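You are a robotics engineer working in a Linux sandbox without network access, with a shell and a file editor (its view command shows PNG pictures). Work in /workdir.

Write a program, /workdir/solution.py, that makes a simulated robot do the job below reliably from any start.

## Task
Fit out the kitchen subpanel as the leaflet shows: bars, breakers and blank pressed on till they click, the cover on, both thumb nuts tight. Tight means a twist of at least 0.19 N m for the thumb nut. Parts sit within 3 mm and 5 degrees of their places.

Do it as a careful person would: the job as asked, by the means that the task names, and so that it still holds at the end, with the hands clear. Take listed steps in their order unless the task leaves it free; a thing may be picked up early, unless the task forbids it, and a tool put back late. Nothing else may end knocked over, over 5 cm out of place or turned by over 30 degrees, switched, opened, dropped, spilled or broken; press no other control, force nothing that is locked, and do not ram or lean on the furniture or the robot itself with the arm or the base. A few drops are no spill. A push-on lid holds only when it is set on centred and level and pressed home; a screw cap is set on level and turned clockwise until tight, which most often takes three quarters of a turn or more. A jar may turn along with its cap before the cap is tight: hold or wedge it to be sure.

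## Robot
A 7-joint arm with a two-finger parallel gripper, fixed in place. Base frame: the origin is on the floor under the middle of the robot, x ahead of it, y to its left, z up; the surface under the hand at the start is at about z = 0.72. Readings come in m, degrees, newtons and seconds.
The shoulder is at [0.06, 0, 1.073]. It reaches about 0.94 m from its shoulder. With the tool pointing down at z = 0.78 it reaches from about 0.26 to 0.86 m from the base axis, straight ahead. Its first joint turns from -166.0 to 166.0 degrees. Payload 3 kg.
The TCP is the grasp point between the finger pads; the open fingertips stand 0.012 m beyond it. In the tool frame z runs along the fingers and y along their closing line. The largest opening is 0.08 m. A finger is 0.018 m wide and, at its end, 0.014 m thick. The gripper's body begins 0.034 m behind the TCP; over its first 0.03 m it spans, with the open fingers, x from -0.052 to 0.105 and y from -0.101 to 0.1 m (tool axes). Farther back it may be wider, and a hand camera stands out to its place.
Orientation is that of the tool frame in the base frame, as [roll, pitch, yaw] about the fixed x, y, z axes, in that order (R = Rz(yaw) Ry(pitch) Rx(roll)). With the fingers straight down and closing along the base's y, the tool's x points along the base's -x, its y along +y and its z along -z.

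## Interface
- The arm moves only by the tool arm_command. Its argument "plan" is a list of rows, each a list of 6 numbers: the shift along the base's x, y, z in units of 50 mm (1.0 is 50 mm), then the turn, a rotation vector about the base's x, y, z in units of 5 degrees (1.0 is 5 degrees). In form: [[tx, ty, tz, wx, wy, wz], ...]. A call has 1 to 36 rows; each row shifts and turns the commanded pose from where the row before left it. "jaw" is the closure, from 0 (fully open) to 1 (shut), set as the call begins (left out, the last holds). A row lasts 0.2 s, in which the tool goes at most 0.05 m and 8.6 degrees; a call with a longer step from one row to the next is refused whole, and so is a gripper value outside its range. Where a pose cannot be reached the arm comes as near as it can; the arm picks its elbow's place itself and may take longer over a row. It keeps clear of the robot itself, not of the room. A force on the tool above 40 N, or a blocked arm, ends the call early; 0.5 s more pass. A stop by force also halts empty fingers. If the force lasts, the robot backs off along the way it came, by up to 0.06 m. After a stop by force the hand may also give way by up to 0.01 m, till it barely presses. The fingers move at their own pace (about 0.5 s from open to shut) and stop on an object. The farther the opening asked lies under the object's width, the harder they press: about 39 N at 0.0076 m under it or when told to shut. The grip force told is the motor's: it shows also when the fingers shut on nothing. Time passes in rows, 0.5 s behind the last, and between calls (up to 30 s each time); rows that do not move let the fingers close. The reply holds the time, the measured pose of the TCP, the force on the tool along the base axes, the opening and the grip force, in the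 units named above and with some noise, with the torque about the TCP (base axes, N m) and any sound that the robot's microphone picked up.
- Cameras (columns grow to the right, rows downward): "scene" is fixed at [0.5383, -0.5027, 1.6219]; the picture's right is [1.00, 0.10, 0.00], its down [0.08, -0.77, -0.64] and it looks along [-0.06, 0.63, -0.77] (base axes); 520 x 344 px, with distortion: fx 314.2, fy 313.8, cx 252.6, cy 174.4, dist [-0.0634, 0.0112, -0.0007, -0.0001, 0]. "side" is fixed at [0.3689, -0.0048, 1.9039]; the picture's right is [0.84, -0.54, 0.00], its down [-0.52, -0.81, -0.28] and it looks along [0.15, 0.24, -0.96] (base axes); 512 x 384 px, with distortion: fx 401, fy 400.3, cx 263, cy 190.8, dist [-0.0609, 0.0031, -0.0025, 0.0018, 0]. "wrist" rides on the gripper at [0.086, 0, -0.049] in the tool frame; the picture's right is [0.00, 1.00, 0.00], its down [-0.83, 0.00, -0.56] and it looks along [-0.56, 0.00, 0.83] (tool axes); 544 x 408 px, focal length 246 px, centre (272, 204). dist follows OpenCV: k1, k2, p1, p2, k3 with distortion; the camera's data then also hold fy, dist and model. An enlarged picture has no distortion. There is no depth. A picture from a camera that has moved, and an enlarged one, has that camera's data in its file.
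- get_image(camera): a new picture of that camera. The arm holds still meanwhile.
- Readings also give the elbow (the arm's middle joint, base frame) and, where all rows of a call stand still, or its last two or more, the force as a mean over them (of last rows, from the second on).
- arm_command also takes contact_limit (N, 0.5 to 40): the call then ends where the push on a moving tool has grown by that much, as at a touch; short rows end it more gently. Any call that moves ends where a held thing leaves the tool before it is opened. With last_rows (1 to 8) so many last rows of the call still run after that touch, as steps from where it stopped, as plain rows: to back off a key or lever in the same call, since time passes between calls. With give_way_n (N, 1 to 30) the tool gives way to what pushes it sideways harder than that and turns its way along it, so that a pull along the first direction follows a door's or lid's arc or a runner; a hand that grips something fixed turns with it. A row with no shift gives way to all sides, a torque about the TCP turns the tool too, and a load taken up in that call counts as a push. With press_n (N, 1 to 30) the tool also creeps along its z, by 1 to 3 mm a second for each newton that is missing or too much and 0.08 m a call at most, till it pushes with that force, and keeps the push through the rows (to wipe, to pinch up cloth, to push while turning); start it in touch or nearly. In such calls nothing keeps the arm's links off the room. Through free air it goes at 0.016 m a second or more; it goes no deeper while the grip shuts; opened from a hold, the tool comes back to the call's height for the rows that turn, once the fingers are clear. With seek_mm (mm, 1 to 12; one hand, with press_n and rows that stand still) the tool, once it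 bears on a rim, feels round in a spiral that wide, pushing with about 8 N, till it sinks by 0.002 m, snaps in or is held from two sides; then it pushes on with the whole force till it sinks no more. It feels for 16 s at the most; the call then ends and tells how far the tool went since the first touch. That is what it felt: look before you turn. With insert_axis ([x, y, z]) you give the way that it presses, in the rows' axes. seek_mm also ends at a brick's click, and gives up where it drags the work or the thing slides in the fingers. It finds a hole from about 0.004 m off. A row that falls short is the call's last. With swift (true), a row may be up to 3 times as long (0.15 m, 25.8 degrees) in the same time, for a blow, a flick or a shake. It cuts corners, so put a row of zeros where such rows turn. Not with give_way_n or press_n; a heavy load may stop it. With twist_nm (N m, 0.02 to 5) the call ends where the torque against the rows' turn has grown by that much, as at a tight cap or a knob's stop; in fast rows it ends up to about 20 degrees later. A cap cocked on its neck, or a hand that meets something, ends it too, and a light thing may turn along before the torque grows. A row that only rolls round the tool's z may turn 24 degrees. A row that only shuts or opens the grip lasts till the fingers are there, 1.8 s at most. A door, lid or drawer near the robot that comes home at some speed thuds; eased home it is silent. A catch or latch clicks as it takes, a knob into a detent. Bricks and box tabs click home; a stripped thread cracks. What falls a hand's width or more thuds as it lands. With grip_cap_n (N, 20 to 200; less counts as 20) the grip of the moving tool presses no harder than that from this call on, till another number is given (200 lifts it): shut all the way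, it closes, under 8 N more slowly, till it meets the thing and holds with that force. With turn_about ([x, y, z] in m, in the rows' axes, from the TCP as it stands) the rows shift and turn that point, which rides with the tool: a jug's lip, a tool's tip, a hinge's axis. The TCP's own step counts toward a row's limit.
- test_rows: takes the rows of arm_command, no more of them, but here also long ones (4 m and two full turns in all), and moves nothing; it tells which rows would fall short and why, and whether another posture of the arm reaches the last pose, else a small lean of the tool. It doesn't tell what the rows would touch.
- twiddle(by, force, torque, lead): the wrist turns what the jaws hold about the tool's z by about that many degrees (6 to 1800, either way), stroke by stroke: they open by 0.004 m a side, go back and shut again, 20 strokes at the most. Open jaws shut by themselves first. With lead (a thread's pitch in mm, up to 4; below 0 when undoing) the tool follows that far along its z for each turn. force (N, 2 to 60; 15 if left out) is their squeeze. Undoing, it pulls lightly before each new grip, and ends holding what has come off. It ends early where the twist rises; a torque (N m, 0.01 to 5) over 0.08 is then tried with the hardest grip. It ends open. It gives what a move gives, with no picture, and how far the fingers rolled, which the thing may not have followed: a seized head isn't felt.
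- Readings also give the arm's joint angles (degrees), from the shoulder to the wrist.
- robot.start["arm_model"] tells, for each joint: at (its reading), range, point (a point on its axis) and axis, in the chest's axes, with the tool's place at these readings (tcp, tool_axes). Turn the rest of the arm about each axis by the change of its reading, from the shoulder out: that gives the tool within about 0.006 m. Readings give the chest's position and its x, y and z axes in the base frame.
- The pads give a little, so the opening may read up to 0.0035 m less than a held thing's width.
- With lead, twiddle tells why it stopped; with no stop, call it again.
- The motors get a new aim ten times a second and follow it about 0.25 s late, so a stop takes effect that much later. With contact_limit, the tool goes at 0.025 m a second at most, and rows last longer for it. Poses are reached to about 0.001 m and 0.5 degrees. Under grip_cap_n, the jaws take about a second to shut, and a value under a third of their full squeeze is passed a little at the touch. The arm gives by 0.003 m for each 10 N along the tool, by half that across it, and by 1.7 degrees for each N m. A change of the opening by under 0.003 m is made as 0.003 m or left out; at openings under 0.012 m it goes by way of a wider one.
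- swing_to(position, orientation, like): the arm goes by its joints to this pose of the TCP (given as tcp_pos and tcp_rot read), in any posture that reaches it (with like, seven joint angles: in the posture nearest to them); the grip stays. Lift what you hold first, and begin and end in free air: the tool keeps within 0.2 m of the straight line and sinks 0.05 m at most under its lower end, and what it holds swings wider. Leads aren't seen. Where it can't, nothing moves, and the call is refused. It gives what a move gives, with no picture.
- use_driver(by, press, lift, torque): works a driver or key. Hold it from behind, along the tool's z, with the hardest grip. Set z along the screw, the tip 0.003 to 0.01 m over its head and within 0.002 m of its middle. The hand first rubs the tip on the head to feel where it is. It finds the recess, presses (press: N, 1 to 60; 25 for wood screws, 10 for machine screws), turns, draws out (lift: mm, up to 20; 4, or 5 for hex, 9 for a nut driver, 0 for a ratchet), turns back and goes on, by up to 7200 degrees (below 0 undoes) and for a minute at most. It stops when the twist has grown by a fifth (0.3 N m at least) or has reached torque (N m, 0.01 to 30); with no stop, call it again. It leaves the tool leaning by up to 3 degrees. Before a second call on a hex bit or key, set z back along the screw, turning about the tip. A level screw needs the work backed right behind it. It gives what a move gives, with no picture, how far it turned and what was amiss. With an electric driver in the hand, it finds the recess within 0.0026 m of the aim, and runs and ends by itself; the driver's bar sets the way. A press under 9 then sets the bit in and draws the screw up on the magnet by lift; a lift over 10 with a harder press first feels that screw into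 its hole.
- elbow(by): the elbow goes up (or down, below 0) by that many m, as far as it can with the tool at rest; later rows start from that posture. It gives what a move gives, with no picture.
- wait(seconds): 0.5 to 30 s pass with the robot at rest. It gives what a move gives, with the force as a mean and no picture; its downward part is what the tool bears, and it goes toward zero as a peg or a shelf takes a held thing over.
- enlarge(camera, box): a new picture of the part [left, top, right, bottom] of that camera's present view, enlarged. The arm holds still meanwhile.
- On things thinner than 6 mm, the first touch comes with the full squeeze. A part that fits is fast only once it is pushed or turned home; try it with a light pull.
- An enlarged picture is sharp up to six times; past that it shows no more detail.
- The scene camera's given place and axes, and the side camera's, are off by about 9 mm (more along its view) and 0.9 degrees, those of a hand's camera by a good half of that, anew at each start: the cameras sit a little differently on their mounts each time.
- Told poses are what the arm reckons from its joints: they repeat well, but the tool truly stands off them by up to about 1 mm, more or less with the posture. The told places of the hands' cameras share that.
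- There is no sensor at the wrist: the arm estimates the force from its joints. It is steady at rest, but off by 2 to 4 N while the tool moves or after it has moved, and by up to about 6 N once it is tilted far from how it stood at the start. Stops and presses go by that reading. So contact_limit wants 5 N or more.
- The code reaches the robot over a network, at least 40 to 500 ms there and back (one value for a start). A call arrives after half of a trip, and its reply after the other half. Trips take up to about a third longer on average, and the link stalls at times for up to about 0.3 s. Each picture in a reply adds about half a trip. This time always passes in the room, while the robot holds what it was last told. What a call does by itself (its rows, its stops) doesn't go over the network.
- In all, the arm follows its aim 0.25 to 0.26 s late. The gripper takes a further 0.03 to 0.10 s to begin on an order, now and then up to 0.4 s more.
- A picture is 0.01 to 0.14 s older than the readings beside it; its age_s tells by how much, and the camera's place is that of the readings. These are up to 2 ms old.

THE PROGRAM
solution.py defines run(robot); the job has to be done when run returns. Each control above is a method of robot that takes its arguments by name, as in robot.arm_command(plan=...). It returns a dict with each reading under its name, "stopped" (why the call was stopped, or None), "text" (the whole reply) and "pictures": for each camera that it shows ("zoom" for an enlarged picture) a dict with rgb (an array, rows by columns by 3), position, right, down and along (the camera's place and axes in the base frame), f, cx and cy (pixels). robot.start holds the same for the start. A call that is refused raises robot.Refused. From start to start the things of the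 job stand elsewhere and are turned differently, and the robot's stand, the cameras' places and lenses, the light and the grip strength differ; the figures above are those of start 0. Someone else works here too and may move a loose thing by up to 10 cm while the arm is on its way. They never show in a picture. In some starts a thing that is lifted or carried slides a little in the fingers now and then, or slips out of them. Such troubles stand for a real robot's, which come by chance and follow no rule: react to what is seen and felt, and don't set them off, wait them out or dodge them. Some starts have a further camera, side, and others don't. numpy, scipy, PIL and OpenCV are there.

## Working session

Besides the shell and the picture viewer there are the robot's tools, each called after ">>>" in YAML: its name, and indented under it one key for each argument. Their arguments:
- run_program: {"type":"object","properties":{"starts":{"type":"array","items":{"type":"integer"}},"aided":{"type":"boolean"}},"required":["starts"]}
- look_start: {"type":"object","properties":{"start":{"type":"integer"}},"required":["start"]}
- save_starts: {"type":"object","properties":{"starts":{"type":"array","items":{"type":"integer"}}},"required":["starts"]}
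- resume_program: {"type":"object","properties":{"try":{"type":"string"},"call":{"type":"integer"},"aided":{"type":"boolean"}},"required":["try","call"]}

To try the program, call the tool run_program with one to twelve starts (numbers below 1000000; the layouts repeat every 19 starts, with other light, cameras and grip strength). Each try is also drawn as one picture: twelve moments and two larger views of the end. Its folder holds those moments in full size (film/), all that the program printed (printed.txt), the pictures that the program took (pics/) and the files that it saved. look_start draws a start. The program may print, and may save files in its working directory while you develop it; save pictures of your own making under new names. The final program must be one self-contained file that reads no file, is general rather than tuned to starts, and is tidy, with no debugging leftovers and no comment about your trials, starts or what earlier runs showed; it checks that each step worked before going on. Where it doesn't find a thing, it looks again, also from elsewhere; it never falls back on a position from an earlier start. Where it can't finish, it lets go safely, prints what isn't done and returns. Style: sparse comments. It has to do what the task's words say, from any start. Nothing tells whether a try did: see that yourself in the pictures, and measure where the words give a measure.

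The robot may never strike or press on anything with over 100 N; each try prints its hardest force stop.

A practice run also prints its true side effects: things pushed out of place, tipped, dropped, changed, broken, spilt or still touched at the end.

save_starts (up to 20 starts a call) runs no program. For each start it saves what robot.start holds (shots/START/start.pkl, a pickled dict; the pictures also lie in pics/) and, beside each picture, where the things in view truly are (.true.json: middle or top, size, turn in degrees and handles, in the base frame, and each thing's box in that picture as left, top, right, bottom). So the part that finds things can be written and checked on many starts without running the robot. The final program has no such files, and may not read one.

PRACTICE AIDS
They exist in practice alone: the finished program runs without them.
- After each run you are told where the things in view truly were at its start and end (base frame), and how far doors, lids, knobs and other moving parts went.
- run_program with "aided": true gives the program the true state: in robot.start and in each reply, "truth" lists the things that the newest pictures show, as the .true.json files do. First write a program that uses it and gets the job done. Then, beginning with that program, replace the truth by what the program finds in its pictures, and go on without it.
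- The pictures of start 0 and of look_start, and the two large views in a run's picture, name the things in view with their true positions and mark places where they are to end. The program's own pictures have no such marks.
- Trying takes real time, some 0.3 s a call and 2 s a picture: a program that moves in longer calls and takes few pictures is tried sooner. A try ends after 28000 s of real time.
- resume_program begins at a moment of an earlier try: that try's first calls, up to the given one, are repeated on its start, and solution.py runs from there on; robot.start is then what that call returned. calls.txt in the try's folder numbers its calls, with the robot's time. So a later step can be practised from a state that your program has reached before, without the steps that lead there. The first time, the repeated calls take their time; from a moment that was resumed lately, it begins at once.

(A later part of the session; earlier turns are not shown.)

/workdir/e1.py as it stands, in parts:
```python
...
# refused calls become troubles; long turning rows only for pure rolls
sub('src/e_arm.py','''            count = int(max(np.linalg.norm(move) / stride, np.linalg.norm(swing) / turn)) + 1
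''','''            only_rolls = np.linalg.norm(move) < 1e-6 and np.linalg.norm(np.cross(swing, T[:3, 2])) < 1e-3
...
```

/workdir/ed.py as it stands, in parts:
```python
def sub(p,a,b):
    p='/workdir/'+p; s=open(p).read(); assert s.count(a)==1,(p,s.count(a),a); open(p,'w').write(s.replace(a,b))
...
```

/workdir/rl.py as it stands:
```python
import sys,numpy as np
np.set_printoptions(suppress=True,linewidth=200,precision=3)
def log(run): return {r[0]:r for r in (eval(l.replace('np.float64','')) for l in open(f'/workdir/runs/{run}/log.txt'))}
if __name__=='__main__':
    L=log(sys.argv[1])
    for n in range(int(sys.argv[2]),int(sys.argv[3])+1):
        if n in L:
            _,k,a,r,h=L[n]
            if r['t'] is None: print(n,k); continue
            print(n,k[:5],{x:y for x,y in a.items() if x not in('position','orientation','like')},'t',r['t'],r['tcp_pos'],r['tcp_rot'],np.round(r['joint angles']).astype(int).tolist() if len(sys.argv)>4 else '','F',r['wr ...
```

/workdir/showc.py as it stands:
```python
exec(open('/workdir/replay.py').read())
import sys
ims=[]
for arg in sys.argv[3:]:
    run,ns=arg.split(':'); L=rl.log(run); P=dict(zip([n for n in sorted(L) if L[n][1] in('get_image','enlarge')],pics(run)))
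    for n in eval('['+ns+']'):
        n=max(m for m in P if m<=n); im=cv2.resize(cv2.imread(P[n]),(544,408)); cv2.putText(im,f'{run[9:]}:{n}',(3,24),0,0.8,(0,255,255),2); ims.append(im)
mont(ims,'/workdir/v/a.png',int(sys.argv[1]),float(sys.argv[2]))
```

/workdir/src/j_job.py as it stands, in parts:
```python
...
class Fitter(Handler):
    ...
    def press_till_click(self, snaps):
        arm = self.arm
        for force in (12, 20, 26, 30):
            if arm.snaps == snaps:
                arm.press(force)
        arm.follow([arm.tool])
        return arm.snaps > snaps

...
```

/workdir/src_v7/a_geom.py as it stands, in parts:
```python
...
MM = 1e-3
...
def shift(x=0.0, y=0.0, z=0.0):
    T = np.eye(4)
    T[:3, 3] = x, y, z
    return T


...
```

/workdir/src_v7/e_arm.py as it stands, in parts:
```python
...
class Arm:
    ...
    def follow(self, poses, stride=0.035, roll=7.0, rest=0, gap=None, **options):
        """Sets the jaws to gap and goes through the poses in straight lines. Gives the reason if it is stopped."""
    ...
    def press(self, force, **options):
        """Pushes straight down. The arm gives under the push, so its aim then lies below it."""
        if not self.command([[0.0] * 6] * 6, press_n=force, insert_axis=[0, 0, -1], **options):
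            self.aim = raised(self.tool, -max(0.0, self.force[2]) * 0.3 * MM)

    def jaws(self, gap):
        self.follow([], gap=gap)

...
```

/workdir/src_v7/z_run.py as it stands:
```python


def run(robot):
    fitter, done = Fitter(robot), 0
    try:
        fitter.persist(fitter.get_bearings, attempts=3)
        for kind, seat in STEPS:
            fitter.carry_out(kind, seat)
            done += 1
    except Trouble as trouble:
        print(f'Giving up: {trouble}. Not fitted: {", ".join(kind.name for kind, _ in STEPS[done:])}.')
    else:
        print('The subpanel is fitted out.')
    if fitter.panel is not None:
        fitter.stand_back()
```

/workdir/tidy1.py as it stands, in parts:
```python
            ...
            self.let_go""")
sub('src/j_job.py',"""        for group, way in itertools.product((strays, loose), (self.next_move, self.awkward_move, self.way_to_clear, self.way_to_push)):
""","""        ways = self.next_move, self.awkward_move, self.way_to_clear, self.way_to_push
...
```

```bash
cd /workdir; ls v | head -50
```

```text
a.png
b.png
bar_10g.png
bar_10n.png
bar_11g.png
bar_11n.png
bar_12g.png
bar_12n.png
bar_14g.png
bar_14n.png
bar_15g.png
bar_15n.png
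bar_16g.png
bar_16n.png
bar_17g.png
bar_17n.png
bar_18g.png
bar_18n.png
bar_8g.png
bar_8n.png
bar_9g.png
c.png
```

```bash
cd /workdir && cat t_lea4.py | head -30; cat replay.py | head -40; ls lay
```

```text
exec(open('/workdir/replay.py').read())
import sys
ims=[]
runs=sorted(glob.glob('runs/028_start*'))+['runs/030_start14','runs/030_start16']+sorted(glob.glob('runs/031_start*'))
for run in [r[5:] for r in runs]:
    L=pickle.load(open(sorted(glob.glob(f'runs/{run}/ck_*.pkl'))[0],'rb')); get,ks=views_by_call(run,L['mount'],L['wood'])
    V=[get(k) for k in ks[:7]]; P=L['panel']; T=find_leaflet(V,P)
    xs,ss=np.meshgrid(np.arange(-190,-20,.8),np.arange(235,160,-.8)); G=apply(T,np.dstack([xs,ss*.475,ss*.88])*MM)
    if sys.argv[1]=='b': xs,ss=np.meshgrid(np.arange(30,200,.8),np.arange(235,160,-.8)); G=apply(T,np.dstack([xs,ss*.475,ss*.88])*MM)
    best=None
    for k in ks[:26]:
        v=get(k); pts=G[::12,::12].reshape(-1,3); uv=v.project(pts)
        ok=(v.inside(uv)&~v.blocked(pts,[])).mean(); size=abs(np.linalg.det(np.array([v.project(G[0,-1][None])[0]-v.project(G[0,0][None])[0],v.project(G[-1,0][None])[0]-v.project(G[0,0][None])[0]])))
        s=size*(ok>.9)+ok
        if best is None or s>best[0]: best=(s,v)
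    v=best[1]; uv=v.project(G.reshape(-1,3)).reshape(*G.shape[:2],2).astype(np.float32)
    im=cv2.remap(v.rgb[:,:,::-1].astype(np.uint8),uv[...,0],uv[...,1],cv2.INTER_CUBIC); cv2.putText(im,run.split('start')[1],(2,14),0,.5,(0,0,255),1); ims.append(im)
cv2.imwrite('v/a.png',cv2.resize(np.vstack([np.hstack(ims[i:i+3]) for i in range(0,18,3)]),None,fx=1.6,fy=1.6,interpolation=cv2.INTER_CUBIC))
exec(open('/workdir/devvis.py').read())
import rl
def picture(f):
    d=json.load(open(f[:-3]+'json')); d['rgb']=cv2.imread(f)[:,:,::-1].copy(); return d
def pics(run): return sorted((f for f in glob.glob(f'/workdir/runs/{run}/pics/*.png') if 'scene' not in f and 'side' not in f and '/000_' not in f),key=lambda f:int(f.split('/')[-1].split('_')[0]))
class Replay:
    class Refused(Exception): pass
    def __init__(s,run,start):
        s.start=pickle.load(open(f'/workdir/shots/{start}/start.pkl','rb')); s.L=rl.log(run); s.P=pics(run); s.n=0; s.k=0
    def __getattr__(s,name):
        def f(**a):
            s.n+=1; _,k,_,r,h=s.L[s.n]; assert k==name,(s.n,k,name)
            if k in('get_image','enlarge'): s.k+=1; return {'pictures':{'wrist' if k=='get_image' else 'zoom':picture(s.P[s.k-1])}}
            return dict(r,text='\n'.join(h))
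        return f
def views_by_call(run,mount,wood):
    L=rl.log(run); P=iter(pics(run)); out={}; last=None
    for n in sorted(L):
        _,k,_,r,h=L[n]
        if k in('get_image','enlarge'): out[n]=(next(P),last)
        else: last=r
    def get(n):
        f,r=out[n]; v=View(picture(f),frame(Rotation.from_euler('xyz',r['tcp_rot'],degrees=True).as_matrix(),r['tcp_pos']),r['finger_gap'],mount); v.maps=tone_maps(v.rgb,wood); return v
    return get,sorted(out)
0.pkl
1.pkl
10.pkl
11.pkl
12.pkl
14.pkl
15.pkl
16.pkl
17.pkl
18.pkl
2.pkl
3.pkl
4.pkl
5.pkl
6.pkl
7.pkl
8.pkl
9.pkl
```

```bash
cd /workdir && python3 - <<'EOF'
from ed import *
sub('src/e_arm.py',"""    def jaws(self, gap):
""",'''    def ease(self):
        """Takes the push off the hand, and any marked sideways strain."""
        strain = (self.force - self.force.clip(-4, 4)) * [1, 1, 0]
        self.follow([shift(*strain * 0.15 * MM) @ self.tool])

    def jaws(self, gap):
''')
sub('src/j_job.py',"""                arm.press(force)
        arm.follow([arm.tool])
""","""                arm.press(force)
        arm.ease()
""")
EOF
./build.sh src/z_run.py x_lib.py x_trace.py x_all.py x_exa.py
```

```text
2590 solution.py
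```

>>> run_program:
  starts: [50,51,52,53,54,55,56,1007,1008,1009,1010,1011]

```text
start 50: the program ran to its end; ended at 1391 s after 845 calls; force stops 0; side effects: none; picture: runs/040_start50/film.png
truly, at the start (base frame, m): subpanel cover middle [0.747, 0.124, 0.737], turned 128.0 degrees; neutral bar middle [0.445, 0.632, 0.728], turned 83.0 degrees; ground bar middle [0.248, 0.613, 0.728], turned -48.0 degrees; double breaker middle [0.343, 0.513, 0.745], turned 139.0 degrees; red breaker middle [0.547, 0.489, 0.732], turned 72.0 degrees; blue breaker middle [0.135, 0.585, 0.732], turned 75.0 degrees; yellow breaker middle [0.204, 0.384, 0.732], turned 150.0 degrees; yellow breaker middle [0.173, 0.752, 0.732], turned -108.0 degrees; red breaker middle [0.009, 0.622, 0.732], turned -126.0 degrees; blue breaker middle [0.215, 0.473, 0.732], turned -25.0 degrees; thumb nut middle [0.397, 0.181, 0.728], turned -16.0 degrees; thumb nut middle [0.277, 0.298, 0.728], turned 139.0 degrees; filler blank middle [0.425, 0.755, 0.732], turned -155.0 degrees
truly, at the end (base frame, m): subpanel cover middle [0.474, 0.332, 0.805], turned 135.0 degrees; neutral bar middle [0.525, 0.383, 0.746], turned 135.0 degrees; ground bar middle [0.423, 0.281, 0.746], turned -45.0 degrees; double breaker middle [0.41, 0.396, 0.776], turned -45.0 degrees; red breaker middle [0.528, 0.278, 0.776], turned -45.0 degrees; blue breaker middle [0.547, 0.259, 0.776], turned -45.0 degrees; yellow breaker middle [0.492, 0.314, 0.776], turned -45.0 degrees; yellow breaker middle [0.51, 0.296, 0.776], turned -45.0 degrees; red breaker middle [0.437, 0.369, 0.776], turned -45.0 degrees; blue breaker middle [0.456, 0.351, 0.776], turned -45.0 degrees; thumb nut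 middle [0.376, 0.43, 0.799], turned 90.0 degrees; thumb nut middle [0.571, 0.235, 0.799], turned 57.0 degrees; filler blank middle [0.474, 0.332, 0.799], turned 135.0 degrees
Trouble: the red breaker is not where it was.
The subpanel is fitted out.

start 51: the program ran to its end; ended at 1544 s after 782 calls; force stops 0; side effects: none; picture: runs/040_start51/film.png
truly, at the start (base frame, m): subpanel cover middle [0.773, 0.028, 0.737], turned -155.0 degrees; neutral bar middle [0.3, 0.696, 0.728], turned 46.0 degrees; ground bar middle [0.231, 0.517, 0.728], turned 78.0 degrees; double breaker middle [0.405, 0.576, 0.745], turned 145.0 degrees; red breaker middle [0.474, 0.485, 0.732], turned -75.0 degrees; blue breaker middle [0.216, 0.317, 0.732], turned 145.0 degrees; yellow breaker middle [0.566, 0.374, 0.754], turned -122.0 degrees; yellow breaker middle [0.287, 0.223, 0.732], turned 64.0 degrees; red breaker middle [0.116, 0.438, 0.732], turned -142.0 degrees; blue breaker middle [0.154, 0.581, 0.732], turned 167.0 degrees; thumb nut middle [0.346, 0.156, 0.728], turned 140.0 degrees; thumb nut middle [0.291, 0.363, 0.728], turned 78.0 degrees; filler blank middle [0.097, 0.659, 0.732], turned -116.0 degrees
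truly, at the end (base frame, m): subpanel cover middle [0.475, 0.261, 0.805], turned -45.0 degrees; neutral bar middle [0.525, 0.312, 0.746], turned -45.0 degrees; ground bar middle [0.423, 0.211, 0.746], turned 135.0 degrees; double breaker middle [0.41, 0.325, 0.776], turned -45.0 degrees; red breaker middle [0.529, 0.207, 0.776], turned -45.0 degrees; blue breaker middle [0.547, 0.189, 0.776], turned -45.0 degrees; yellow breaker middle [0.492, 0.243, 0.776], turned -45.0 degrees; yellow breaker middle [0.51, 0.225, 0.776], turned -45.0 degrees; red breaker middle [0.437, 0.298, 0.776], turned -45.0 degrees; blue breaker middle [0.456, 0.28, 0.776], turned -45.0 degrees; thumb nut middle [0.376, 0.359, 0.799], turned -157.0 degrees; thumb nut middle [0.571, 0.164, 0.799], turned 70.0 degrees; filler blank middle [0.475, 0.261, 0.799], turned 135.0 degrees
The subpanel is fitted out.

start 52: the program ran to its end; ended at 1330 s after 812 calls; force stops 0; side effects: none; picture: runs/040_start52/film.png
truly, at the start (base frame, m): subpanel cover middle [0.202, -0.522, 0.737], turned -168.0 degrees; neutral bar middle [0.891, -0.021, 0.728], turned 164.0 degrees; ground bar middle [0.589, 0.094, 0.728], turned -135.0 degrees; double breaker middle [0.402, -0.11, 0.745], turned -21.0 degrees; red breaker middle [0.705, 0.147, 0.732], turned 169.0 degrees; blue breaker middle [0.73, -0.263, 0.732], turned 136.0 degrees; yellow breaker middle [0.737, -0.007, 0.732], turned 48.0 degrees; yellow breaker middle [0.668, -0.109, 0.732], turned 15.0 degrees; red breaker middle [0.819, 0.096, 0.732], turned -157.0 degrees; blue breaker middle [0.458, 0.007, 0.732], turned 119.0 degrees; thumb nut middle [0.275, -0.248, 0.728], turned -99.0 degrees;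 thumb nut middle [0.547, -0.08, 0.728], turned -144.0 degrees; filler blank middle [0.596, 0.02, 0.732], turned -52.0 degrees
truly, at the end (base frame, m): subpanel cover middle [0.474, -0.262, 0.805], turned -135.0 degrees; neutral bar middle [0.525, -0.313, 0.746], turned 45.0 degrees; ground bar middle [0.423, -0.211, 0.746], turned -134.0 degrees; double breaker middle [0.538, -0.198, 0.776], turned -135.0 degrees; red breaker middle [0.51, -0.225, 0.776], turned -135.0 degrees; blue breaker middle [0.492, -0.243, 0.776], turned -135.0 degrees; yellow breaker middle [0.437, -0.298, 0.776], turned -135.0 degrees; yellow breaker middle [0.456, -0.28, 0.776], turned -135.0 degrees; red breaker middle [0.419, -0.316, 0.776], turned -135.0 degrees; blue breaker middle [0.401, -0.335, 0.776], turned -135.0 degrees; thumb nut middle [0.376, -0.359, 0.799], turned -40.0 degrees; thumb nut middle [0.571, -0.164, 0.799], turned -169.0 degrees; filler blank middle [0.474, -0.262, 0.799], turned 46.0 degrees
Trouble: the blue breaker slipped out.
Trouble: the arm did not arrive (stopped in row 3: the held thing left the tool; the commanded pose is now the measured one).
The subpanel is fitted out.

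start 53: the program ran to its end; ended at 1568 s after 842 calls; force stops 0; side effects: none; picture: runs/040_start53/film.png
truly, at the start (base frame, m): subpanel cover middle [0.509, -0.239, 0.737], turned -165.0 degrees; neutral bar middle [0.507, 0.554, 0.728], turned -102.0 degrees; ground bar middle [0.405, 0.474, 0.728], turned 97.0 degrees; double breaker middle [0.764, 0.244, 0.745], turned 23.0 degrees; red breaker middle [0.689, 0.507, 0.732], turned -43.0 degrees; blue breaker middle [0.485, 0.315, 0.732], turned 112.0 degrees; yellow breaker middle [0.416, 0.611, 0.732], turned 168.0 degrees; yellow breaker middle [0.473, 0.425, 0.732], turned 4.0 degrees; red breaker middle [0.646, 0.303, 0.732], turned -85.0 degrees; blue breaker middle [0.321, 0.405, 0.732], turned -157.0 degrees; thumb nut middle [0.374, 0.239, 0.728], turned 72.0 degrees; thumb nut middle [0.385, 0.129, 0.728], turned -74.0 degrees; filler blank middle [0.617, 0.389, 0.732], turned -146.0 degrees
truly, at the end (base frame, m): subpanel cover middle [0.521, 0.099, 0.805], turned -90.0 degrees; neutral bar middle [0.592, 0.1, 0.746], turned -90.0 degrees; ground bar middle [0.448, 0.1, 0.746], turned 90.0 degrees; double breaker middle [0.52, 0.19, 0.776], turned -90.0 degrees; red breaker middle [0.52, 0.152, 0.776], turned -90.0 degrees; blue breaker middle [0.52, 0.126, 0.776], turned -90.0 degrees; yellow breaker middle [0.52, 0.048, 0.776], turned -90.0 degrees; yellow breaker middle [0.52, 0.074, 0.776], turned -90.0 degrees; red breaker middle [0.52, 0.023, 0.776], turned -90.0 degrees; blue breaker middle [0.52, -0.003, 0.776], turned -91.0 degrees; thumb nut middle [0.52, -0.038, 0.799], turned 6.0 degrees; thumb nut middle [0.52, 0.238, 0.799], turned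 -131.0 degrees; filler blank middle [0.521, 0.099, 0.799], turned -90.0 degrees
The subpanel is fitted out.

start 54: the program ran to its end; ended at 1771 s after 965 calls; force stops 1, the hardest at 40 N; side effects: none; picture: runs/040_start54/film.png
truly, at the start (base frame, m): subpanel cover middle [0.586, 0.213, 0.737], turned 40.0 degrees; neutral bar middle [0.21, 0.692, 0.728], turned 114.0 degrees; ground bar middle [0.136, 0.823, 0.728], turned 50.0 degrees; double breaker middle [0.308, 0.784, 0.745], turned 61.0 degrees; red breaker middle [0.365, 0.643, 0.732], turned 141.0 degrees; blue breaker middle [-0.025, 0.465, 0.732], turned -126.0 degrees; yellow breaker middle [0.1, 0.389, 0.732], turned -8.0 degrees; yellow breaker middle [0.116, 0.636, 0.732], turned 30.0 degrees; red breaker middle [-0.082, 0.634, 0.732], turned 178.0 degrees; blue breaker middle [0.056, 0.534, 0.732], turned -85.0 degrees; thumb nut middle [0.333, 0.173, 0.728], turned -70.0 degrees; thumb nut middle [0.207, 0.318, 0.728], turned -35.0 degrees; filler blank middle [0.022, 0.728, 0.732], turned -78.0 degrees
truly, at the end (base frame, m): subpanel cover middle [0.333, 0.403, 0.805], turned 135.0 degrees; neutral bar middle [0.383, 0.454, 0.746], turned 135.0 degrees; ground bar middle [0.282, 0.352, 0.746], turned -45.0 degrees; double breaker middle [0.269, 0.467, 0.776], turned -45.0 degrees; red breaker middle [0.387, 0.348, 0.776], turned -45.0 degrees; blue breaker middle [0.405, 0.33, 0.776], turned -45.0 degrees; yellow breaker middle [0.369, 0.366, 0.776], turned -45.0 degrees; yellow breaker middle [0.351, 0.385, 0.776], turned -45.0 degrees; red breaker middle [0.296, 0.439, 0.776], turned -45.0 degrees; blue breaker middle [0.314, 0.421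, 0.776], turned -45.0 degrees; thumb nut middle [0.235, 0.501, 0.799], turned 153.0 degrees; thumb nut middle [0.43, 0.305, 0.799], turned -88.0 degrees; filler blank middle [0.333, 0.403, 0.799], turned -45.0 degrees
Trouble: the ground bar slipped out.
Trouble: the arm did not arrive (stopped in row 1: the held thing left the tool; the commanded pose is now the measured one).
The subpanel is fitted out.

start 55: the program ran to its end; ended at 1592 s after 855 calls; force stops 1, the hardest at 63 N; side effects: none; picture: runs/040_start55/film.png
truly, at the start (base frame, m): subpanel cover middle [0.494, -0.428, 0.737], turned 78.0 degrees; neutral bar middle [0.404, 0.213, 0.728], turned 62.0 degrees; ground bar middle [0.539, 0.44, 0.728], turned 108.0 degrees; double breaker middle [0.845, 0.147, 0.745], turned 5.0 degrees; red breaker middle [0.393, 0.347, 0.732], turned -40.0 degrees; blue breaker middle [0.716, 0.141, 0.732], turned 169.0 degrees; yellow breaker middle [0.383, 0.461, 0.732], turned -100.0 degrees; yellow breaker middle [0.638, 0.159, 0.732], turned -102.0 degrees; red breaker middle [0.636, 0.327, 0.732], turned 147.0 degrees; blue breaker middle [0.36, 0.061, 0.732], turned 3.0 degrees; thumb nut middle [0.368, -0.109, 0.728], turned 64.0 degrees; thumb nut middle [0.335, 0.166, 0.728], turned -101.0 degrees; filler blank middle [0.526, 0.178, 0.732], turned -134.0 degrees
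truly, at the end (base frame, m): subpanel cover middle [0.519, -0.05, 0.805], turned 90.0 degrees; neutral bar middle [0.592, -0.05, 0.746], turned 90.0 degrees; ground bar middle [0.448, -0.05, 0.746], turned 90.0 degrees; double breaker middle [0.52, 0.04, 0.776], turned -90.0 degrees; red breaker middle [0.52, -0.127, 0.776], turned -90.0 degrees; blue breaker middle [0.52, -0.024, 0.776], turned -90.0 degrees; yellow breaker middle [0.52, -0.102, 0.776], turned -90.0 degrees; yellow breaker middle [0.52, -0.076, 0.776], turned -90.0 degrees; red breaker middle [0.52, 0.002, 0.776], turned -90.0 degrees; blue breaker middle [0.52, -0.153, 0.776], turned -90.0 degrees; thumb nut middle [0.52, -0.188, 0.799], turned 145.0 degrees; thumb nut middle [0.52, 0.088, 0.799], turned 160.0 degrees; filler blank middle [0.519, -0.05, 0.799], turned -89.0 degrees; subpanel leaflet middle [0.852, -0.178, 0.853], turned -85.0 degrees
Trouble: the arm did not arrive (the force on the tool passed its limit at 63 N (the readings are from after the stop); the commanded pose is now the measured one).
Trouble: the arm did not arrive (the held thing left the tool; the commanded pose is now the measured one).
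Trouble: the arm did not arrive (stopped in row 3: the held thing left the tool; the commanded pose is now the measured one).
The subpanel is fitted out.

start 56: the program ran to its end; ended at 1705 s after 920 calls; force stops 0; side effects: none; picture: runs/040_start56/film.png
truly, at the start (base frame, m): subpanel cover middle [0.64, -0.371, 0.737], turned -97.0 degrees; neutral bar middle [0.662, 0.521, 0.728], turned 151.0 degrees; ground bar middle [0.403, 0.404, 0.728], turned 0.0 degrees; double breaker middle [0.479, 0.529, 0.745], turned 104.0 degrees; red breaker middle [0.395, 0.319, 0.732], turned 127.0 degrees; blue breaker middle [0.333, 0.072, 0.732], turned -143.0 degrees; yellow breaker middle [0.378, 0.199, 0.732], turned 161.0 degrees; yellow breaker middle [0.678, -0.037, 0.732], turned 159.0 degrees; red breaker middle [0.529, 0.275, 0.732], turned -102.0 degrees; blue breaker middle [0.699, 0.161, 0.732], turned -148.0 degrees; thumb nut middle [0.306, 0.176, 0.728], turned -48.0 degrees; thumb nut middle [0.338, -0.113, 0.728], turned -100.0 degrees; filler blank middle [0.654, 0.34, 0.732], turned -45.0 degrees; subpanel leaflet middle [0.894, 0.095, 0.853], turned -87.0 degrees
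truly, at the end (base frame, m): subpanel cover middle [0.52, 0.0, 0.805], turned -90.0 degrees; neutral bar middle [0.592, 0.0, 0.746], turned -90.0 degrees; ground bar middle [0.448, 0.0, 0.746], turned 90.0 degrees; double breaker middle [0.52, 0.09, 0.776], turned -90.0 degrees; red breaker middle [0.52, 0.052, 0.776], turned -90.0 degrees; blue breaker middle [0.52, -0.103, 0.776], turned -90.0 degrees; yellow breaker middle [0.52, -0.052, 0.776], turned -90.0 degrees; yellow breaker middle [0.52, -0.026, 0.776], turned -90.0 degrees; red breaker middle [0.52, -0.077, 0.776], turned -90.0 degrees; blue breaker middle [0.52, 0.026, 0.776], turned -90.0 degrees; thumb nut middle [0.52, -0.138, 0.799], turned -179.0 degrees; thumb nut middle [0.52, 0.138, 0.799], turned 102.0 degrees; filler blank middle [0.52, 0.0, 0.799], turned 90.0 degrees
Trouble: the spot is not free.
The subpanel is fitted out.

start 1007: the program ran to its end; ended at 1659 s after 896 calls; force stops 0; side effects: none; picture: runs/040_start1007/film.png
truly, at the start (base frame, m): subpanel cover middle [0.798, 0.002, 0.737], turned -57.0 degrees; neutral bar middle [0.277, 0.646, 0.728], turned -178.0 degrees; ground bar middle [0.174, 0.471, 0.728], turned -140.0 degrees; double breaker middle [0.545, 0.647, 0.745], turned -55.0 degrees; red breaker middle [0.62, 0.386, 0.754], turned 37.0 degrees; blue breaker middle [0.455, 0.519, 0.732], turned 157.0 degrees; yellow breaker middle [0.375, 0.183, 0.732], turned -106.0 degrees; yellow breaker middle [0.573, 0.489, 0.732], turned 165.0 degrees; red breaker middle [0.133, 0.593, 0.732], turned 142.0 degrees; blue breaker middle [0.256, 0.349, 0.732], turned -147.0 degrees; thumb nut middle [0.188, 0.385, 0.728], turned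 110.0 degrees; thumb nut middle [0.53, 0.075, 0.728], turned -146.0 degrees; filler blank middle [0.368, 0.381, 0.732], turned 126.0 degrees
truly, at the end (base frame, m): subpanel cover middle [0.545, 0.262, 0.805], turned -45.0 degrees; neutral bar middle [0.595, 0.312, 0.746], turned 135.0 degrees; ground bar middle [0.494, 0.211, 0.746], turned 135.0 degrees; double breaker middle [0.481, 0.325, 0.776], turned -45.0 degrees; red breaker middle [0.508, 0.298, 0.776], turned -45.0 degrees; blue breaker middle [0.526, 0.28, 0.776], turned -45.0 degrees; yellow breaker middle [0.581, 0.225, 0.776], turned -45.0 degrees; yellow breaker middle [0.563, 0.243, 0.776], turned -45.0 degrees; red breaker middle [0.599, 0.207, 0.776], turned -45.0 degrees; blue breaker middle [0.617, 0.189, 0.776], turned -45.0 degrees; thumb nut middle [0.447, 0.359, 0.799], turned 4.0 degrees; thumb nut middle [0.642, 0.164, 0.799], turned 138.0 degrees; filler blank middle [0.545, 0.262, 0.799], turned 135.0 degrees
Trouble: the arm did not arrive (stopped in row 2: the held thing left the tool; the commanded pose is now the measured one).
Trouble: the arm did not arrive (the held thing left the tool; the commanded pose is now the measured one).
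Trouble: the arm did not arrive (the held thing left the tool; the commanded pose is now the measured one).
The subpanel is fitted out.

start 1008: the program ran to its end; ended at 1414 s after 874 calls; force stops 0; side effects: none; picture: runs/040_start1008/film.png
truly, at the start (base frame, m): subpanel cover middle [0.604, -0.311, 0.737], turned -8.0 degrees; neutral bar middle [0.416, 0.361, 0.728], turned -6.0 degrees; ground bar middle [0.632, 0.406, 0.728], turned 122.0 degrees; double breaker middle [0.74, 0.396, 0.745], turned -64.0 degrees; red breaker middle [0.71, 0.274, 0.732], turned -117.0 degrees; blue breaker middle [0.487, 0.438, 0.732], turned 112.0 degrees; yellow breaker middle [0.33, 0.525, 0.732], turned -132.0 degrees; yellow breaker middle [0.591, 0.298, 0.732], turned 23.0 degrees; red breaker middle [0.518, 0.583, 0.732], turned 58.0 degrees; blue breaker middle [0.341, 0.125, 0.732], turned -82.0 degrees; thumb nut middle [0.321, 0.236, 0.728], turned -142.0 degrees; thumb nut middle [0.397, -0.147, 0.728], turned -41.0 degrees; filler blank middle [0.414, 0.269, 0.732], turned 125.0 degrees
truly, at the end (base frame, m): subpanel cover middle [0.52, 0.05, 0.805], turned 90.0 degrees; neutral bar middle [0.592, 0.05, 0.746], turned 90.0 degrees; ground bar middle [0.448, 0.05, 0.746], turned 90.0 degrees; double breaker middle [0.52, 0.14, 0.776], turned -90.0 degrees; red breaker middle [0.52, 0.102, 0.776], turned -90.0 degrees; blue breaker middle [0.52, 0.076, 0.776], turned -90.0 degrees; yellow breaker middle [0.52, -0.002, 0.776], turned -90.0 degrees; yellow breaker middle [0.52, 0.024, 0.776], turned -90.0 degrees; red breaker middle [0.52, -0.027, 0.776], turned -90.0 degrees; blue breaker middle [0.52, -0.053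, 0.776], turned -90.0 degrees; thumb nut middle [0.52, -0.088, 0.799], turned -25.0 degrees; thumb nut middle [0.52, 0.188, 0.799], turned 95.0 degrees; filler blank middle [0.52, 0.05, 0.799], turned -90.0 degrees
Trouble: the arm did not arrive (stopped in row 3: the held thing left the tool; the commanded pose is now the measured one).
Trouble: the arm did not arrive (stopped in row 2: the held thing left the tool; the commanded pose is now the measured one).
The subpanel is fitted out.

start 1009: the program ran to its end; ended at 1623 s after 938 calls; force stops 0; side effects: none; picture: runs/040_start1009/film.png
truly, at the start (base frame, m): subpanel cover middle [0.599, -0.238, 0.737], turned 52.0 degrees; neutral bar middle [0.635, 0.335, 0.728], turned 158.0 degrees; ground bar middle [0.457, 0.679, 0.728], turned 113.0 degrees; double breaker middle [0.612, 0.403, 0.745], turned 110.0 degrees; red breaker middle [0.346, 0.3, 0.732], turned -175.0 degrees; blue breaker middle [0.487, 0.473, 0.732], turned 179.0 degrees; yellow breaker middle [0.368, 0.541, 0.732], turned 38.0 degrees; yellow breaker middle [0.336, 0.166, 0.732], turned 84.0 degrees; red breaker middle [0.621, 0.514, 0.732], turned -18.0 degrees; blue breaker middle [0.35, 0.434, 0.732], turned -76.0 degrees; thumb nut middle [0.489, 0.373, 0.728], turned -180.0 degrees; thumb nut middle [0.685, 0.235, 0.728], turned 105.0 degrees; filler blank middle [0.606, 0.639, 0.732], turned 143.0 degrees
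truly, at the end (base frame, m): subpanel cover middle [0.52, 0.15, 0.805], turned 90.0 degrees; neutral bar middle [0.592, 0.15, 0.746], turned -90.0 degrees; ground bar middle [0.448, 0.15, 0.746], turned 90.0 degrees; double breaker middle [0.52, 0.24, 0.776], turned -90.0 degrees; red breaker middle [0.52, 0.073, 0.776], turned -90.0 degrees; blue breaker middle [0.52, 0.047, 0.776], turned -90.0 degrees; yellow breaker middle [0.52, 0.124, 0.776], turned -90.0 degrees; yellow breaker middle [0.52, 0.098, 0.776], turned -90.0 degrees; red breaker middle [0.52, 0.202, 0.775], turned -89.0 degrees; blue breaker middle [0.52, 0.176, 0.776], turned -90.0 degrees; thumb nut middle [0.52, 0.288, 0.799], turned 93.0 degrees; thumb nut middle [0.52, 0.012, 0.799], turned -168.0 degrees; filler blank middle [0.52, 0.15, 0.799], turned -90.0 degrees; subpanel leaflet middle [0.84, 0.207, 0.853], turned -97.0 degrees
Trouble: the ground bar is not where it was.
Trouble: the neutral bar is not where it was.
Trouble: the arm did not arrive (the held thing left the tool; the commanded pose is now the measured one).
The subpanel is fitted out.

start 1010: the program ran to its end; ended at 1440 s after 771 calls; force stops 0; side effects: none; picture: runs/040_start1010/film.png
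truly, at the start (base frame, m): subpanel cover middle [0.158, -0.606, 0.737], turned 53.0 degrees; neutral bar middle [0.556, 0.014, 0.728], turned -86.0 degrees; ground bar middle [0.683, -0.074, 0.728], turned -23.0 degrees; double breaker middle [0.674, -0.361, 0.745], turned -117.0 degrees; red breaker middle [0.411, -0.132, 0.754], turned 136.0 degrees; blue breaker middle [0.647, 0.142, 0.732], turned 107.0 degrees; yellow breaker middle [0.554, -0.217, 0.754], turned 35.0 degrees; yellow breaker middle [0.879, -0.137, 0.732], turned -91.0 degrees; red breaker middle [0.581, -0.115, 0.732], turned -1.0 degrees; blue breaker middle [0.779, 0.038, 0.732], turned 116.0 degrees; thumb nut middle [0.465, -0.008, 0.728], turned -49.0 degrees; thumb nut middle [0.198, -0.282, 0.728], turned 151.0 degrees; filler blank middle [0.626, -0.283, 0.732], turned 56.0 degrees
truly, at the end (base frame, m): subpanel cover middle [0.403, -0.332, 0.805], turned 45.0 degrees; neutral bar middle [0.454, -0.383, 0.746], turned 45.0 degrees; ground bar middle [0.352, -0.281, 0.746], turned 45.0 degrees; double breaker middle [0.467, -0.268, 0.776], turned -135.0 degrees; red breaker middle [0.44, -0.296, 0.776], turned -135.0 degrees; blue breaker middle [0.33, -0.405, 0.776], turned -135.0 degrees; yellow breaker middle [0.385, -0.35, 0.776], turned -135.0 degrees; yellow breaker middle [0.367, -0.369, 0.776], turned -135.0 degrees; red breaker middle [0.348, -0.387, 0.776], turned -135.0 degrees; blue breaker middle [0.421, -0.314, 0.776], turned -135.0 degrees; thumb nut middle [0.306, -0.43, 0.799], turned 27.0 degrees; thumb nut middle [0.501, -0.235, 0.799], turned -115.0 degrees; filler blank middle [0.403, -0.332, 0.799], turned 45.0 degrees
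Trouble: the red breaker slipped out.
Trouble: the yellow breaker slipped out.
Trouble: the blue breaker slipped out.
Trouble: the cover is not where it was.
The subpanel is fitted out.

start 1011: the program ran to its end; ended at 1424 s after 845 calls; force stops 0; side effects: none; picture: runs/040_start1011/film.png
truly, at the start (base frame, m): subpanel cover middle [0.661, -0.213, 0.737], turned 8.0 degrees; neutral bar middle [0.656, 0.597, 0.728], turned 25.0 degrees; ground bar middle [0.766, 0.443, 0.728], turned 0.0 degrees; double breaker middle [0.731, 0.363, 0.754], turned -94.0 degrees; red breaker middle [0.638, 0.336, 0.732], turned 116.0 degrees; blue breaker middle [0.619, 0.455, 0.732], turned -104.0 degrees; yellow breaker middle [0.451, 0.479, 0.732], turned -9.0 degrees; yellow breaker middle [0.522, 0.412, 0.732], turned -128.0 degrees; red breaker middle [0.417, 0.331, 0.732], turned -158.0 degrees; blue breaker middle [0.788, 0.221, 0.732], turned 33.0 degrees; thumb nut middle [0.453, 0.235, 0.728], turned 147.0 degrees; thumb nut middle [0.457, -0.029, 0.728], turned 167.0 degrees; filler blank middle [0.476, 0.606, 0.732], turned -103.0 degrees
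truly, at the end (base frame, m): subpanel cover middle [0.621, 0.1, 0.805], turned 90.0 degrees; neutral bar middle [0.692, 0.1, 0.746], turned 90.0 degrees; ground bar middle [0.548, 0.1, 0.746], turned 90.0 degrees; double breaker middle [0.62, 0.19, 0.776], turned -90.0 degrees; red breaker middle [0.62, 0.023, 0.776], turned -91.0 degrees; blue breaker middle [0.62, -0.003, 0.776], turned -90.0 degrees; yellow breaker middle [0.62, 0.048, 0.776], turned -90.0 degrees; yellow breaker middle [0.62, 0.074, 0.776], turned -90.0 degrees; red breaker middle [0.62, 0.152, 0.776], turned -90.0 degrees; blue breaker middle [0.62, 0.126, 0.776], turned -90.0 degrees; thumb nut middle [0.62, -0.038, 0.799], turned -124.0 degrees; thumb nut middle [0.62, 0.238, 0.799], turned 94.0 degrees; filler blank middle [0.621, 0.1, 0.799], turned -90.0 degrees
Trouble: the double breaker is not where it was.
The subpanel is fitted out.
```

```bash
cd /workdir; grep -c EXC runs/040_*/trace.txt | tr '\n' ' '; echo; for s in 54 55; do grep -n "passed its limit" runs/040_start$s/log.txt | cut -c1-330; done; grep -n -B8 -A8 'passed its limit' runs/040_start55/trace.txt | cut -c1-170; echo; grep -n -B6 -A6 'not free' runs/040_start56/trace.txt | cut -c1-170
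```

```text
runs/040_start1007/trace.txt:0 runs/040_start1008/trace.txt:0 runs/040_start1009/trace.txt:0 runs/040_start1010/trace.txt:0 runs/040_start1011/trace.txt:0 runs/040_start50/trace.txt:0 runs/040_start51/trace.txt:0 runs/040_start52/trace.txt:0 runs/040_start53/trace.txt:0 runs/040_start54/trace.txt:0 runs/040_start55/trace.txt:0 runs/040_start56/trace.txt:0 
620:(622, 'arm_command', {'plan': 4, 'contact_limit': 6}, {'t': 1134.9, 'tcp_pos': [0.0099, 0.6116, 0.7422], 'tcp_rot': [-180.0, -0.1, -90.1], 'joint angles': [93.0, 42.4, 1.6, 109.8, -2.3, 28.0, 6.3], 'wrist_force': [0.5, 0.1, -1.1], 'wrist_torque': [-0.12, 0.17, 0.27], 'finger_gap': 0.0254, 'stopped': 'stopped in row 4: the fo
456:(456, 'swing_to', {'position': [0.466, 0.131, 0.919], 'orientation': [152.266, 2.313, 140.779], 'like': [14.154, -7.199, 9.811, 157.475, 73.029, 11.913, -7.219]}, {'t': 821.1, 'tcp_pos': [0.3481, 0.0875, 0.8136], 'tcp_rot': [168.2, -7.9, 138.8], 'joint angles': [14.3, 0.7, 10.1, 167.9, 72.8, 12.3, -5.2], 'wrist_force': [-1.4
103-  press 12 z 800.9 F 9.4 snaps 7 pops 0 n437
104-  press 20 z 800.0 F 18.12 snaps 8 pops 0 n438
105-checkpoint 8 441
106-blue breaker
107-  inspect True blu [-111. -159.] rest2 n445
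108-  inspect True blu [-111. -159.] rest2 n448
109-  take tilt 13 w 45.4 gap 47.3 grip 29.7 F -2.0 n455
110-  route via 3 n455
111:  set_down: TROUBLE the arm did not arrive (the force on the tool passed its limit at 63 N (the readings are from after the stop); the commanded pose is now the measu
112:  !! the arm did not arrive (the force on the tool passed its limit at 63 N (the readings are from after the stop); the commanded pose is now the measured one) n456
113-  set_down tilt 23 ag 0.43 inhand [ -0.    0.    0.8   0.1 -12.9   0. ] n464
114-  inspect True blu [-398.   48.] rest2 n467
115-  take tilt 20 w 44.0 gap 43.9 grip 29.9 F -1.6 n474
116-  set_down tilt 70 ag 0.96 inhand [-0.2  0.1  1.4  0.3 -0.4 -0. ] n481
117-  inspect True blu [-375.   20.] rest0 n484
118-  take tilt 0 w 44.0 gap 43.6 grip 30.3 F -1.6 n491
119-  sight hand 0.81 [ 0.1 -0.1  1.4 -0.1 -1.1 -0.1] panel 0.89 [ 0.4  0.1 -0. ] n496
120-  sight hand 0.90 [ 0.1 -0.1  1.5 -0.  -1.2 -0.4] panel 1.00 [ 0.   0.1 -0.1] n498

69-  inspect True yel [ 37. 158.] rest2 n359
70-  take tilt 18 w 45.4 gap 45.6 grip 42.9 F -2.8 n367
71-  forget bla [-342.  134.] rest0 n370
72-  set_down tilt 18 ag 0.86 inhand [-0.5  0.3  1.3  0.2 -0.   0.3] n374
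73-  inspect True yel [-251.  172.] rest2 n377
74-  take tilt 0 w 60.0 gap 59.9 grip 42.7 F -0.7 n384
75:  set_down: TROUBLE the spot is not free n389
76:  !! the spot is not free n389
77-  set_down tilt 0 ag 0.86 inhand [-0.2  0.7  1.2  0.   0.4  0. ] n396
78-  inspect True yel [-424.   70.] rest2 n399
79-  take tilt 13 w 44.0 gap 44.0 grip 43.2 F -1.7 n406
80-  set_down tilt 77 ag 1.00 inhand [0.4 0.5 1.2 0.  0.3 0.4] n413
81-  inspect True yel [-451.  -80.] rest0 n416
82-  take tilt 0 w 44.0 gap 43.4 grip 42.8 F -1.8 n423
```

```bash
cd /workdir && python3 - <<'EOF'
import rl
L=rl.log('040_start55')
for n in range(449,465):
    _,k,a,r,h=L[n]
    print(n,k,a if k!='swing_to' else (a['position'],a['like']),r['t'],r['tcp_pos'],r['tcp_rot'],r['joint angles'],r['wrist_force'],r['finger_gap'],(r['stopped'] or '')[:50])
EOF
python3 showc.py 3 0.9 040_start55:444,447,451,458 ; python3 rl.py 040_start56 384 396 | cut -c1-220; python3 rl.py 040_start54 617 624 | cut -c1-220
```

```text
449 arm_command {'plan': 3, 'jaw': 0.2699999999999999} 809.9 [0.3983, 0.0393, 0.8445] [179.9, -33.9, 149.9] [-4.0, 8.0, 3.4, 146.4, 18.7, 57.3, 15.0] [0.3, 1.8, -1.1] 0.0586 
450 swing_to ([0.321, 0.069, 0.797], [22.447, 2.429, 0.951, 170.14, 74.959, 12.305, -9.535]) 812.3 [0.3206, 0.0687, 0.7974] [171.0, -8.9, 139.7] [14.0, 2.4, 9.2, 170.2, 74.9, 11.9, -9.8] [0.8, -0.2, -0.5] 0.0586 
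451 get_image {'camera': 'wrist'} None None None None None None 
452 arm_command {'plan': 1} 813.8 [0.3202, 0.0695, 0.7928] [171.0, -9.0, 139.7] [14.1, 3.9, 9.5, 169.4, 77.7, 11.6, -12.5] [1.2, 1.0, 0.7] 0.0586 
453 arm_command {'plan': 2, 'contact_limit': 9} 816.6 [0.3257, 0.0751, 0.7431] [171.0, -8.9, 139.7] [14.2, 19.3, 9.4, 158.8, 102.6, 9.1, -38.4] [1.0, 0.2, -0.8] 0.0586 
454 arm_command {'plan': 3, 'jaw': 1.0} 818.2 [0.3256, 0.0752, 0.7428] [171.1, -8.9, 139.7] [14.3, 19.4, 9.4, 158.8, 102.6, 9.1, -38.4] [0.9, 0.4, -0.7] 0.0473 
455 arm_command {'plan': 4} 819.8 [0.3257, 0.0753, 0.7982] [171.0, -9.0, 139.7] [14.1, 2.7, 9.8, 169.5, 73.0, 12.0, -7.4] [1.3, 1.2, -2.0] 0.0473 
456 swing_to ([0.466, 0.131, 0.919], [14.154, -7.199, 9.811, 157.475, 73.029, 11.913, -7.219]) 821.1 [0.3481, 0.0875, 0.8136] [168.2, -7.9, 138.8] [14.3, 0.7, 10.1, 167.9, 72.8, 12.3, -5.2] [-1.4, 1.0, 0.3] 0.0488 the force on the tool passed its limit at 63 N (th
457 arm_command {'plan': 4} 822.8 [0.348, 0.0875, 0.89] [168.3, -8.0, 138.8] [-3.4, -23.6, 23.7, 173.7, 47.8, 30.3, 18.8] [1.1, 1.2, -3.3] 0.0488 
458 arm_command {'plan': 3} 824.3 [0.3842, 0.0977, 0.9655] [168.2, -8.0, 138.8] [-8.1, -31.9, 23.0, 165.6, 36.8, 45.5, 27.8] [0.6, 0.3, -1.1] 0.0488 
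459 swing_to ([0.495, 0.22, 0.951], [12.091, 2.099, 11.291, 134.695, 16.807, 49.025, -13.685]) 826.8 [0.4952, 0.2196, 0.9506] [166.6, -4.1, -154.2] [8.1, 2.2, 15.2, 134.6, 16.8, 49.2, -13.7] [0.8, 0.4, -2.0] 0.0471 
460 swing_to ([0.577, 0.314, 0.818], [32.282, 36.098, -0.419, 103.789, -3.187, 52.55, -55.17]) 828.8 [0.5772, 0.3143, 0.8182] [171.2, -9.0, -90.2] [32.3, 36.1, -0.4, 103.8, -3.3, 52.4, -54.8] [1.3, 0.1, -1.4] 0.0471 
461 enlarge {'camera': 'wrist', 'box': [199, 253, 406, 408]} None None None None None None 
462 arm_command {'plan': 3, 'contact_limit': 7} 833.5 [0.5773, 0.3142, 0.7497] [170.3, -21.4, -87.9] [37.9, 48.1, -4.0, 93.8, -10.8, 58.6, -48.2] [1.6, 0.3, -0.2] 0.0465 stopped in row 3: the force on the tool changed by
463 arm_command {'plan': 3, 'jaw': 0.2699999999999999} 835.0 [0.5773, 0.3143, 0.7497] [170.3, -21.4, -87.9] [37.9, 48.1, -4.0, 93.8, -10.8, 58.6, -48.2] [1.5, 0.1, 0.2] 0.0585 
464 arm_command {'plan': 6} 837.1 [0.5768, 0.3141, 0.8046] [170.3, -21.3, -87.9] [37.7, 41.7, -3.7, 96.0, -11.0, 62.7, -48.9] [2.2, -0.5, -1.3] 0.0585 
384 arm_c {'plan': 4} t 702.9 [0.6898, 0.2653, 0.7926] [-180.0, -0.1, -69.6]  F [0.2, -0.4, -0.7] Mz 0.35 gap 0.0599  
385 swing {} t 704.2 [0.6581, 0.3891, 0.8131] [180.0, -0.3, -50.0]  F [1.1, -0.4, -1.3] Mz 0.16 gap 0.0599  
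386 enlarge
387 arm_c {'plan': 3, 'contact_limit': 7} t 708.2 [0.6587, 0.3891, 0.7615] [179.6, 0.8, -50.1]  F [-0.8, 1.2, 1.5] Mz 0.31 gap 0.0599 stopped in row 3: the force on the tool changed by as much as was aske 
388 arm_c {'plan': 1, 'contact_limit': 12} t 709.6 [0.6589, 0.3893, 0.7611] [179.5, 0.6, -50.1]  F [-0.6, 0.9, 1.0] Mz 0.3 gap 0.0599 stopped in row 1: the force on the tool changed by as much as was aske 
389 arm_c {'plan': 2} t 710.8 [0.6584, 0.389, 0.8159] [179.5, 0.6, -50.1]  F [0.5, 0.9, -2.4] Mz 0.02 gap 0.0599  
390 arm_c {'plan': 4} t 712.4 [0.6577, 0.3889, 0.8909] [179.5, 0.6, -50.2]  F [0.9, -0.3, -3.1] Mz 0.16 gap 0.0599  
391 swing {} t 715.5 [0.6018, 0.4336, 0.8143] [179.6, 1.0, -129.9]  F [2.0, 0.7, -0.8] Mz 0.2 gap 0.0599  
392 enlarge
393 arm_c {'plan': 3, 'contact_limit': 7} t 719.7 [0.6015, 0.4325, 0.7437] [-180.0, 0.4, -129.8]  F [1.0, -0.2, 0.1] Mz 0.22 gap 0.0599  
394 arm_c {'plan': 4, 'contact_limit': 6} t 721.3 [0.6021, 0.4327, 0.7387] [-180.0, 0.4, -129.8]  F [0.8, -0.4, 0.3] Mz 0.33 gap 0.0599  
395 arm_c {'plan': 3, 'jaw': 0.08750000000000002} t 722.9 [0.6021, 0.4327, 0.7388] [-180.0, 0.4, -129.8]  F [0.9, -0.3, 1.4] Mz 0.32 gap 0.0731  
396 arm_c {'plan': 6} t 724.9 [0.6016, 0.4324, 0.7932] [179.9, 0.4, -129.8]  F [0.6, 0.1, -1.2] Mz 0.05 gap 0.0731  
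617 arm_c {'plan': 2} t 1123.0 [0.2074, 0.3171, 0.8469] [-180.0, 0.1, 45.2]  F [0.6, -1.1, -2.4] Mz -0.01 gap 0.0254  
618 swing {} t 1127.9 [0.01, 0.6104, 0.8424] [180.0, -0.1, -89.7]  F [1.9, -1.8, -1.4] Mz 0.09 gap 0.0254  
619 arm_c {'plan': 1} t 1128.9 [0.0103, 0.6104, 0.8173] [180.0, -0.1, -90.2]  F [3.0, 0.0, -1.3] Mz 0.12 gap 0.0254  
620 enlarge
621 arm_c {'plan': 3, 'contact_limit': 7} t 1133.1 [0.0101, 0.6111, 0.747] [180.0, -0.1, -90.2]  F [2.7, 1.5, -1.6] Mz 0.24 gap 0.0254  
622 arm_c {'plan': 4, 'contact_limit': 6} t 1134.9 [0.0099, 0.6116, 0.7422] [-180.0, -0.1, -90.1]  F [0.5, 0.1, -1.1] Mz 0.27 gap 0.0254 stopped in row 4: the force on the tool passed its limit at 40 N (the  
623 arm_c {'plan': 3, 'jaw': 0.5125} t 1136.5 [0.0099, 0.6116, 0.7422] [180.0, -0.1, -90.2]  F [-0.8, -0.8, -2.6] Mz 0.33 gap 0.0394  
624 arm_c {'plan': 6} t 1138.5 [0.0102, 0.6112, 0.7975] [180.0, -0.1, -90.2]  F [-2.0, 0.6, -1.9] Mz -0.06 gap 0.0394  
```

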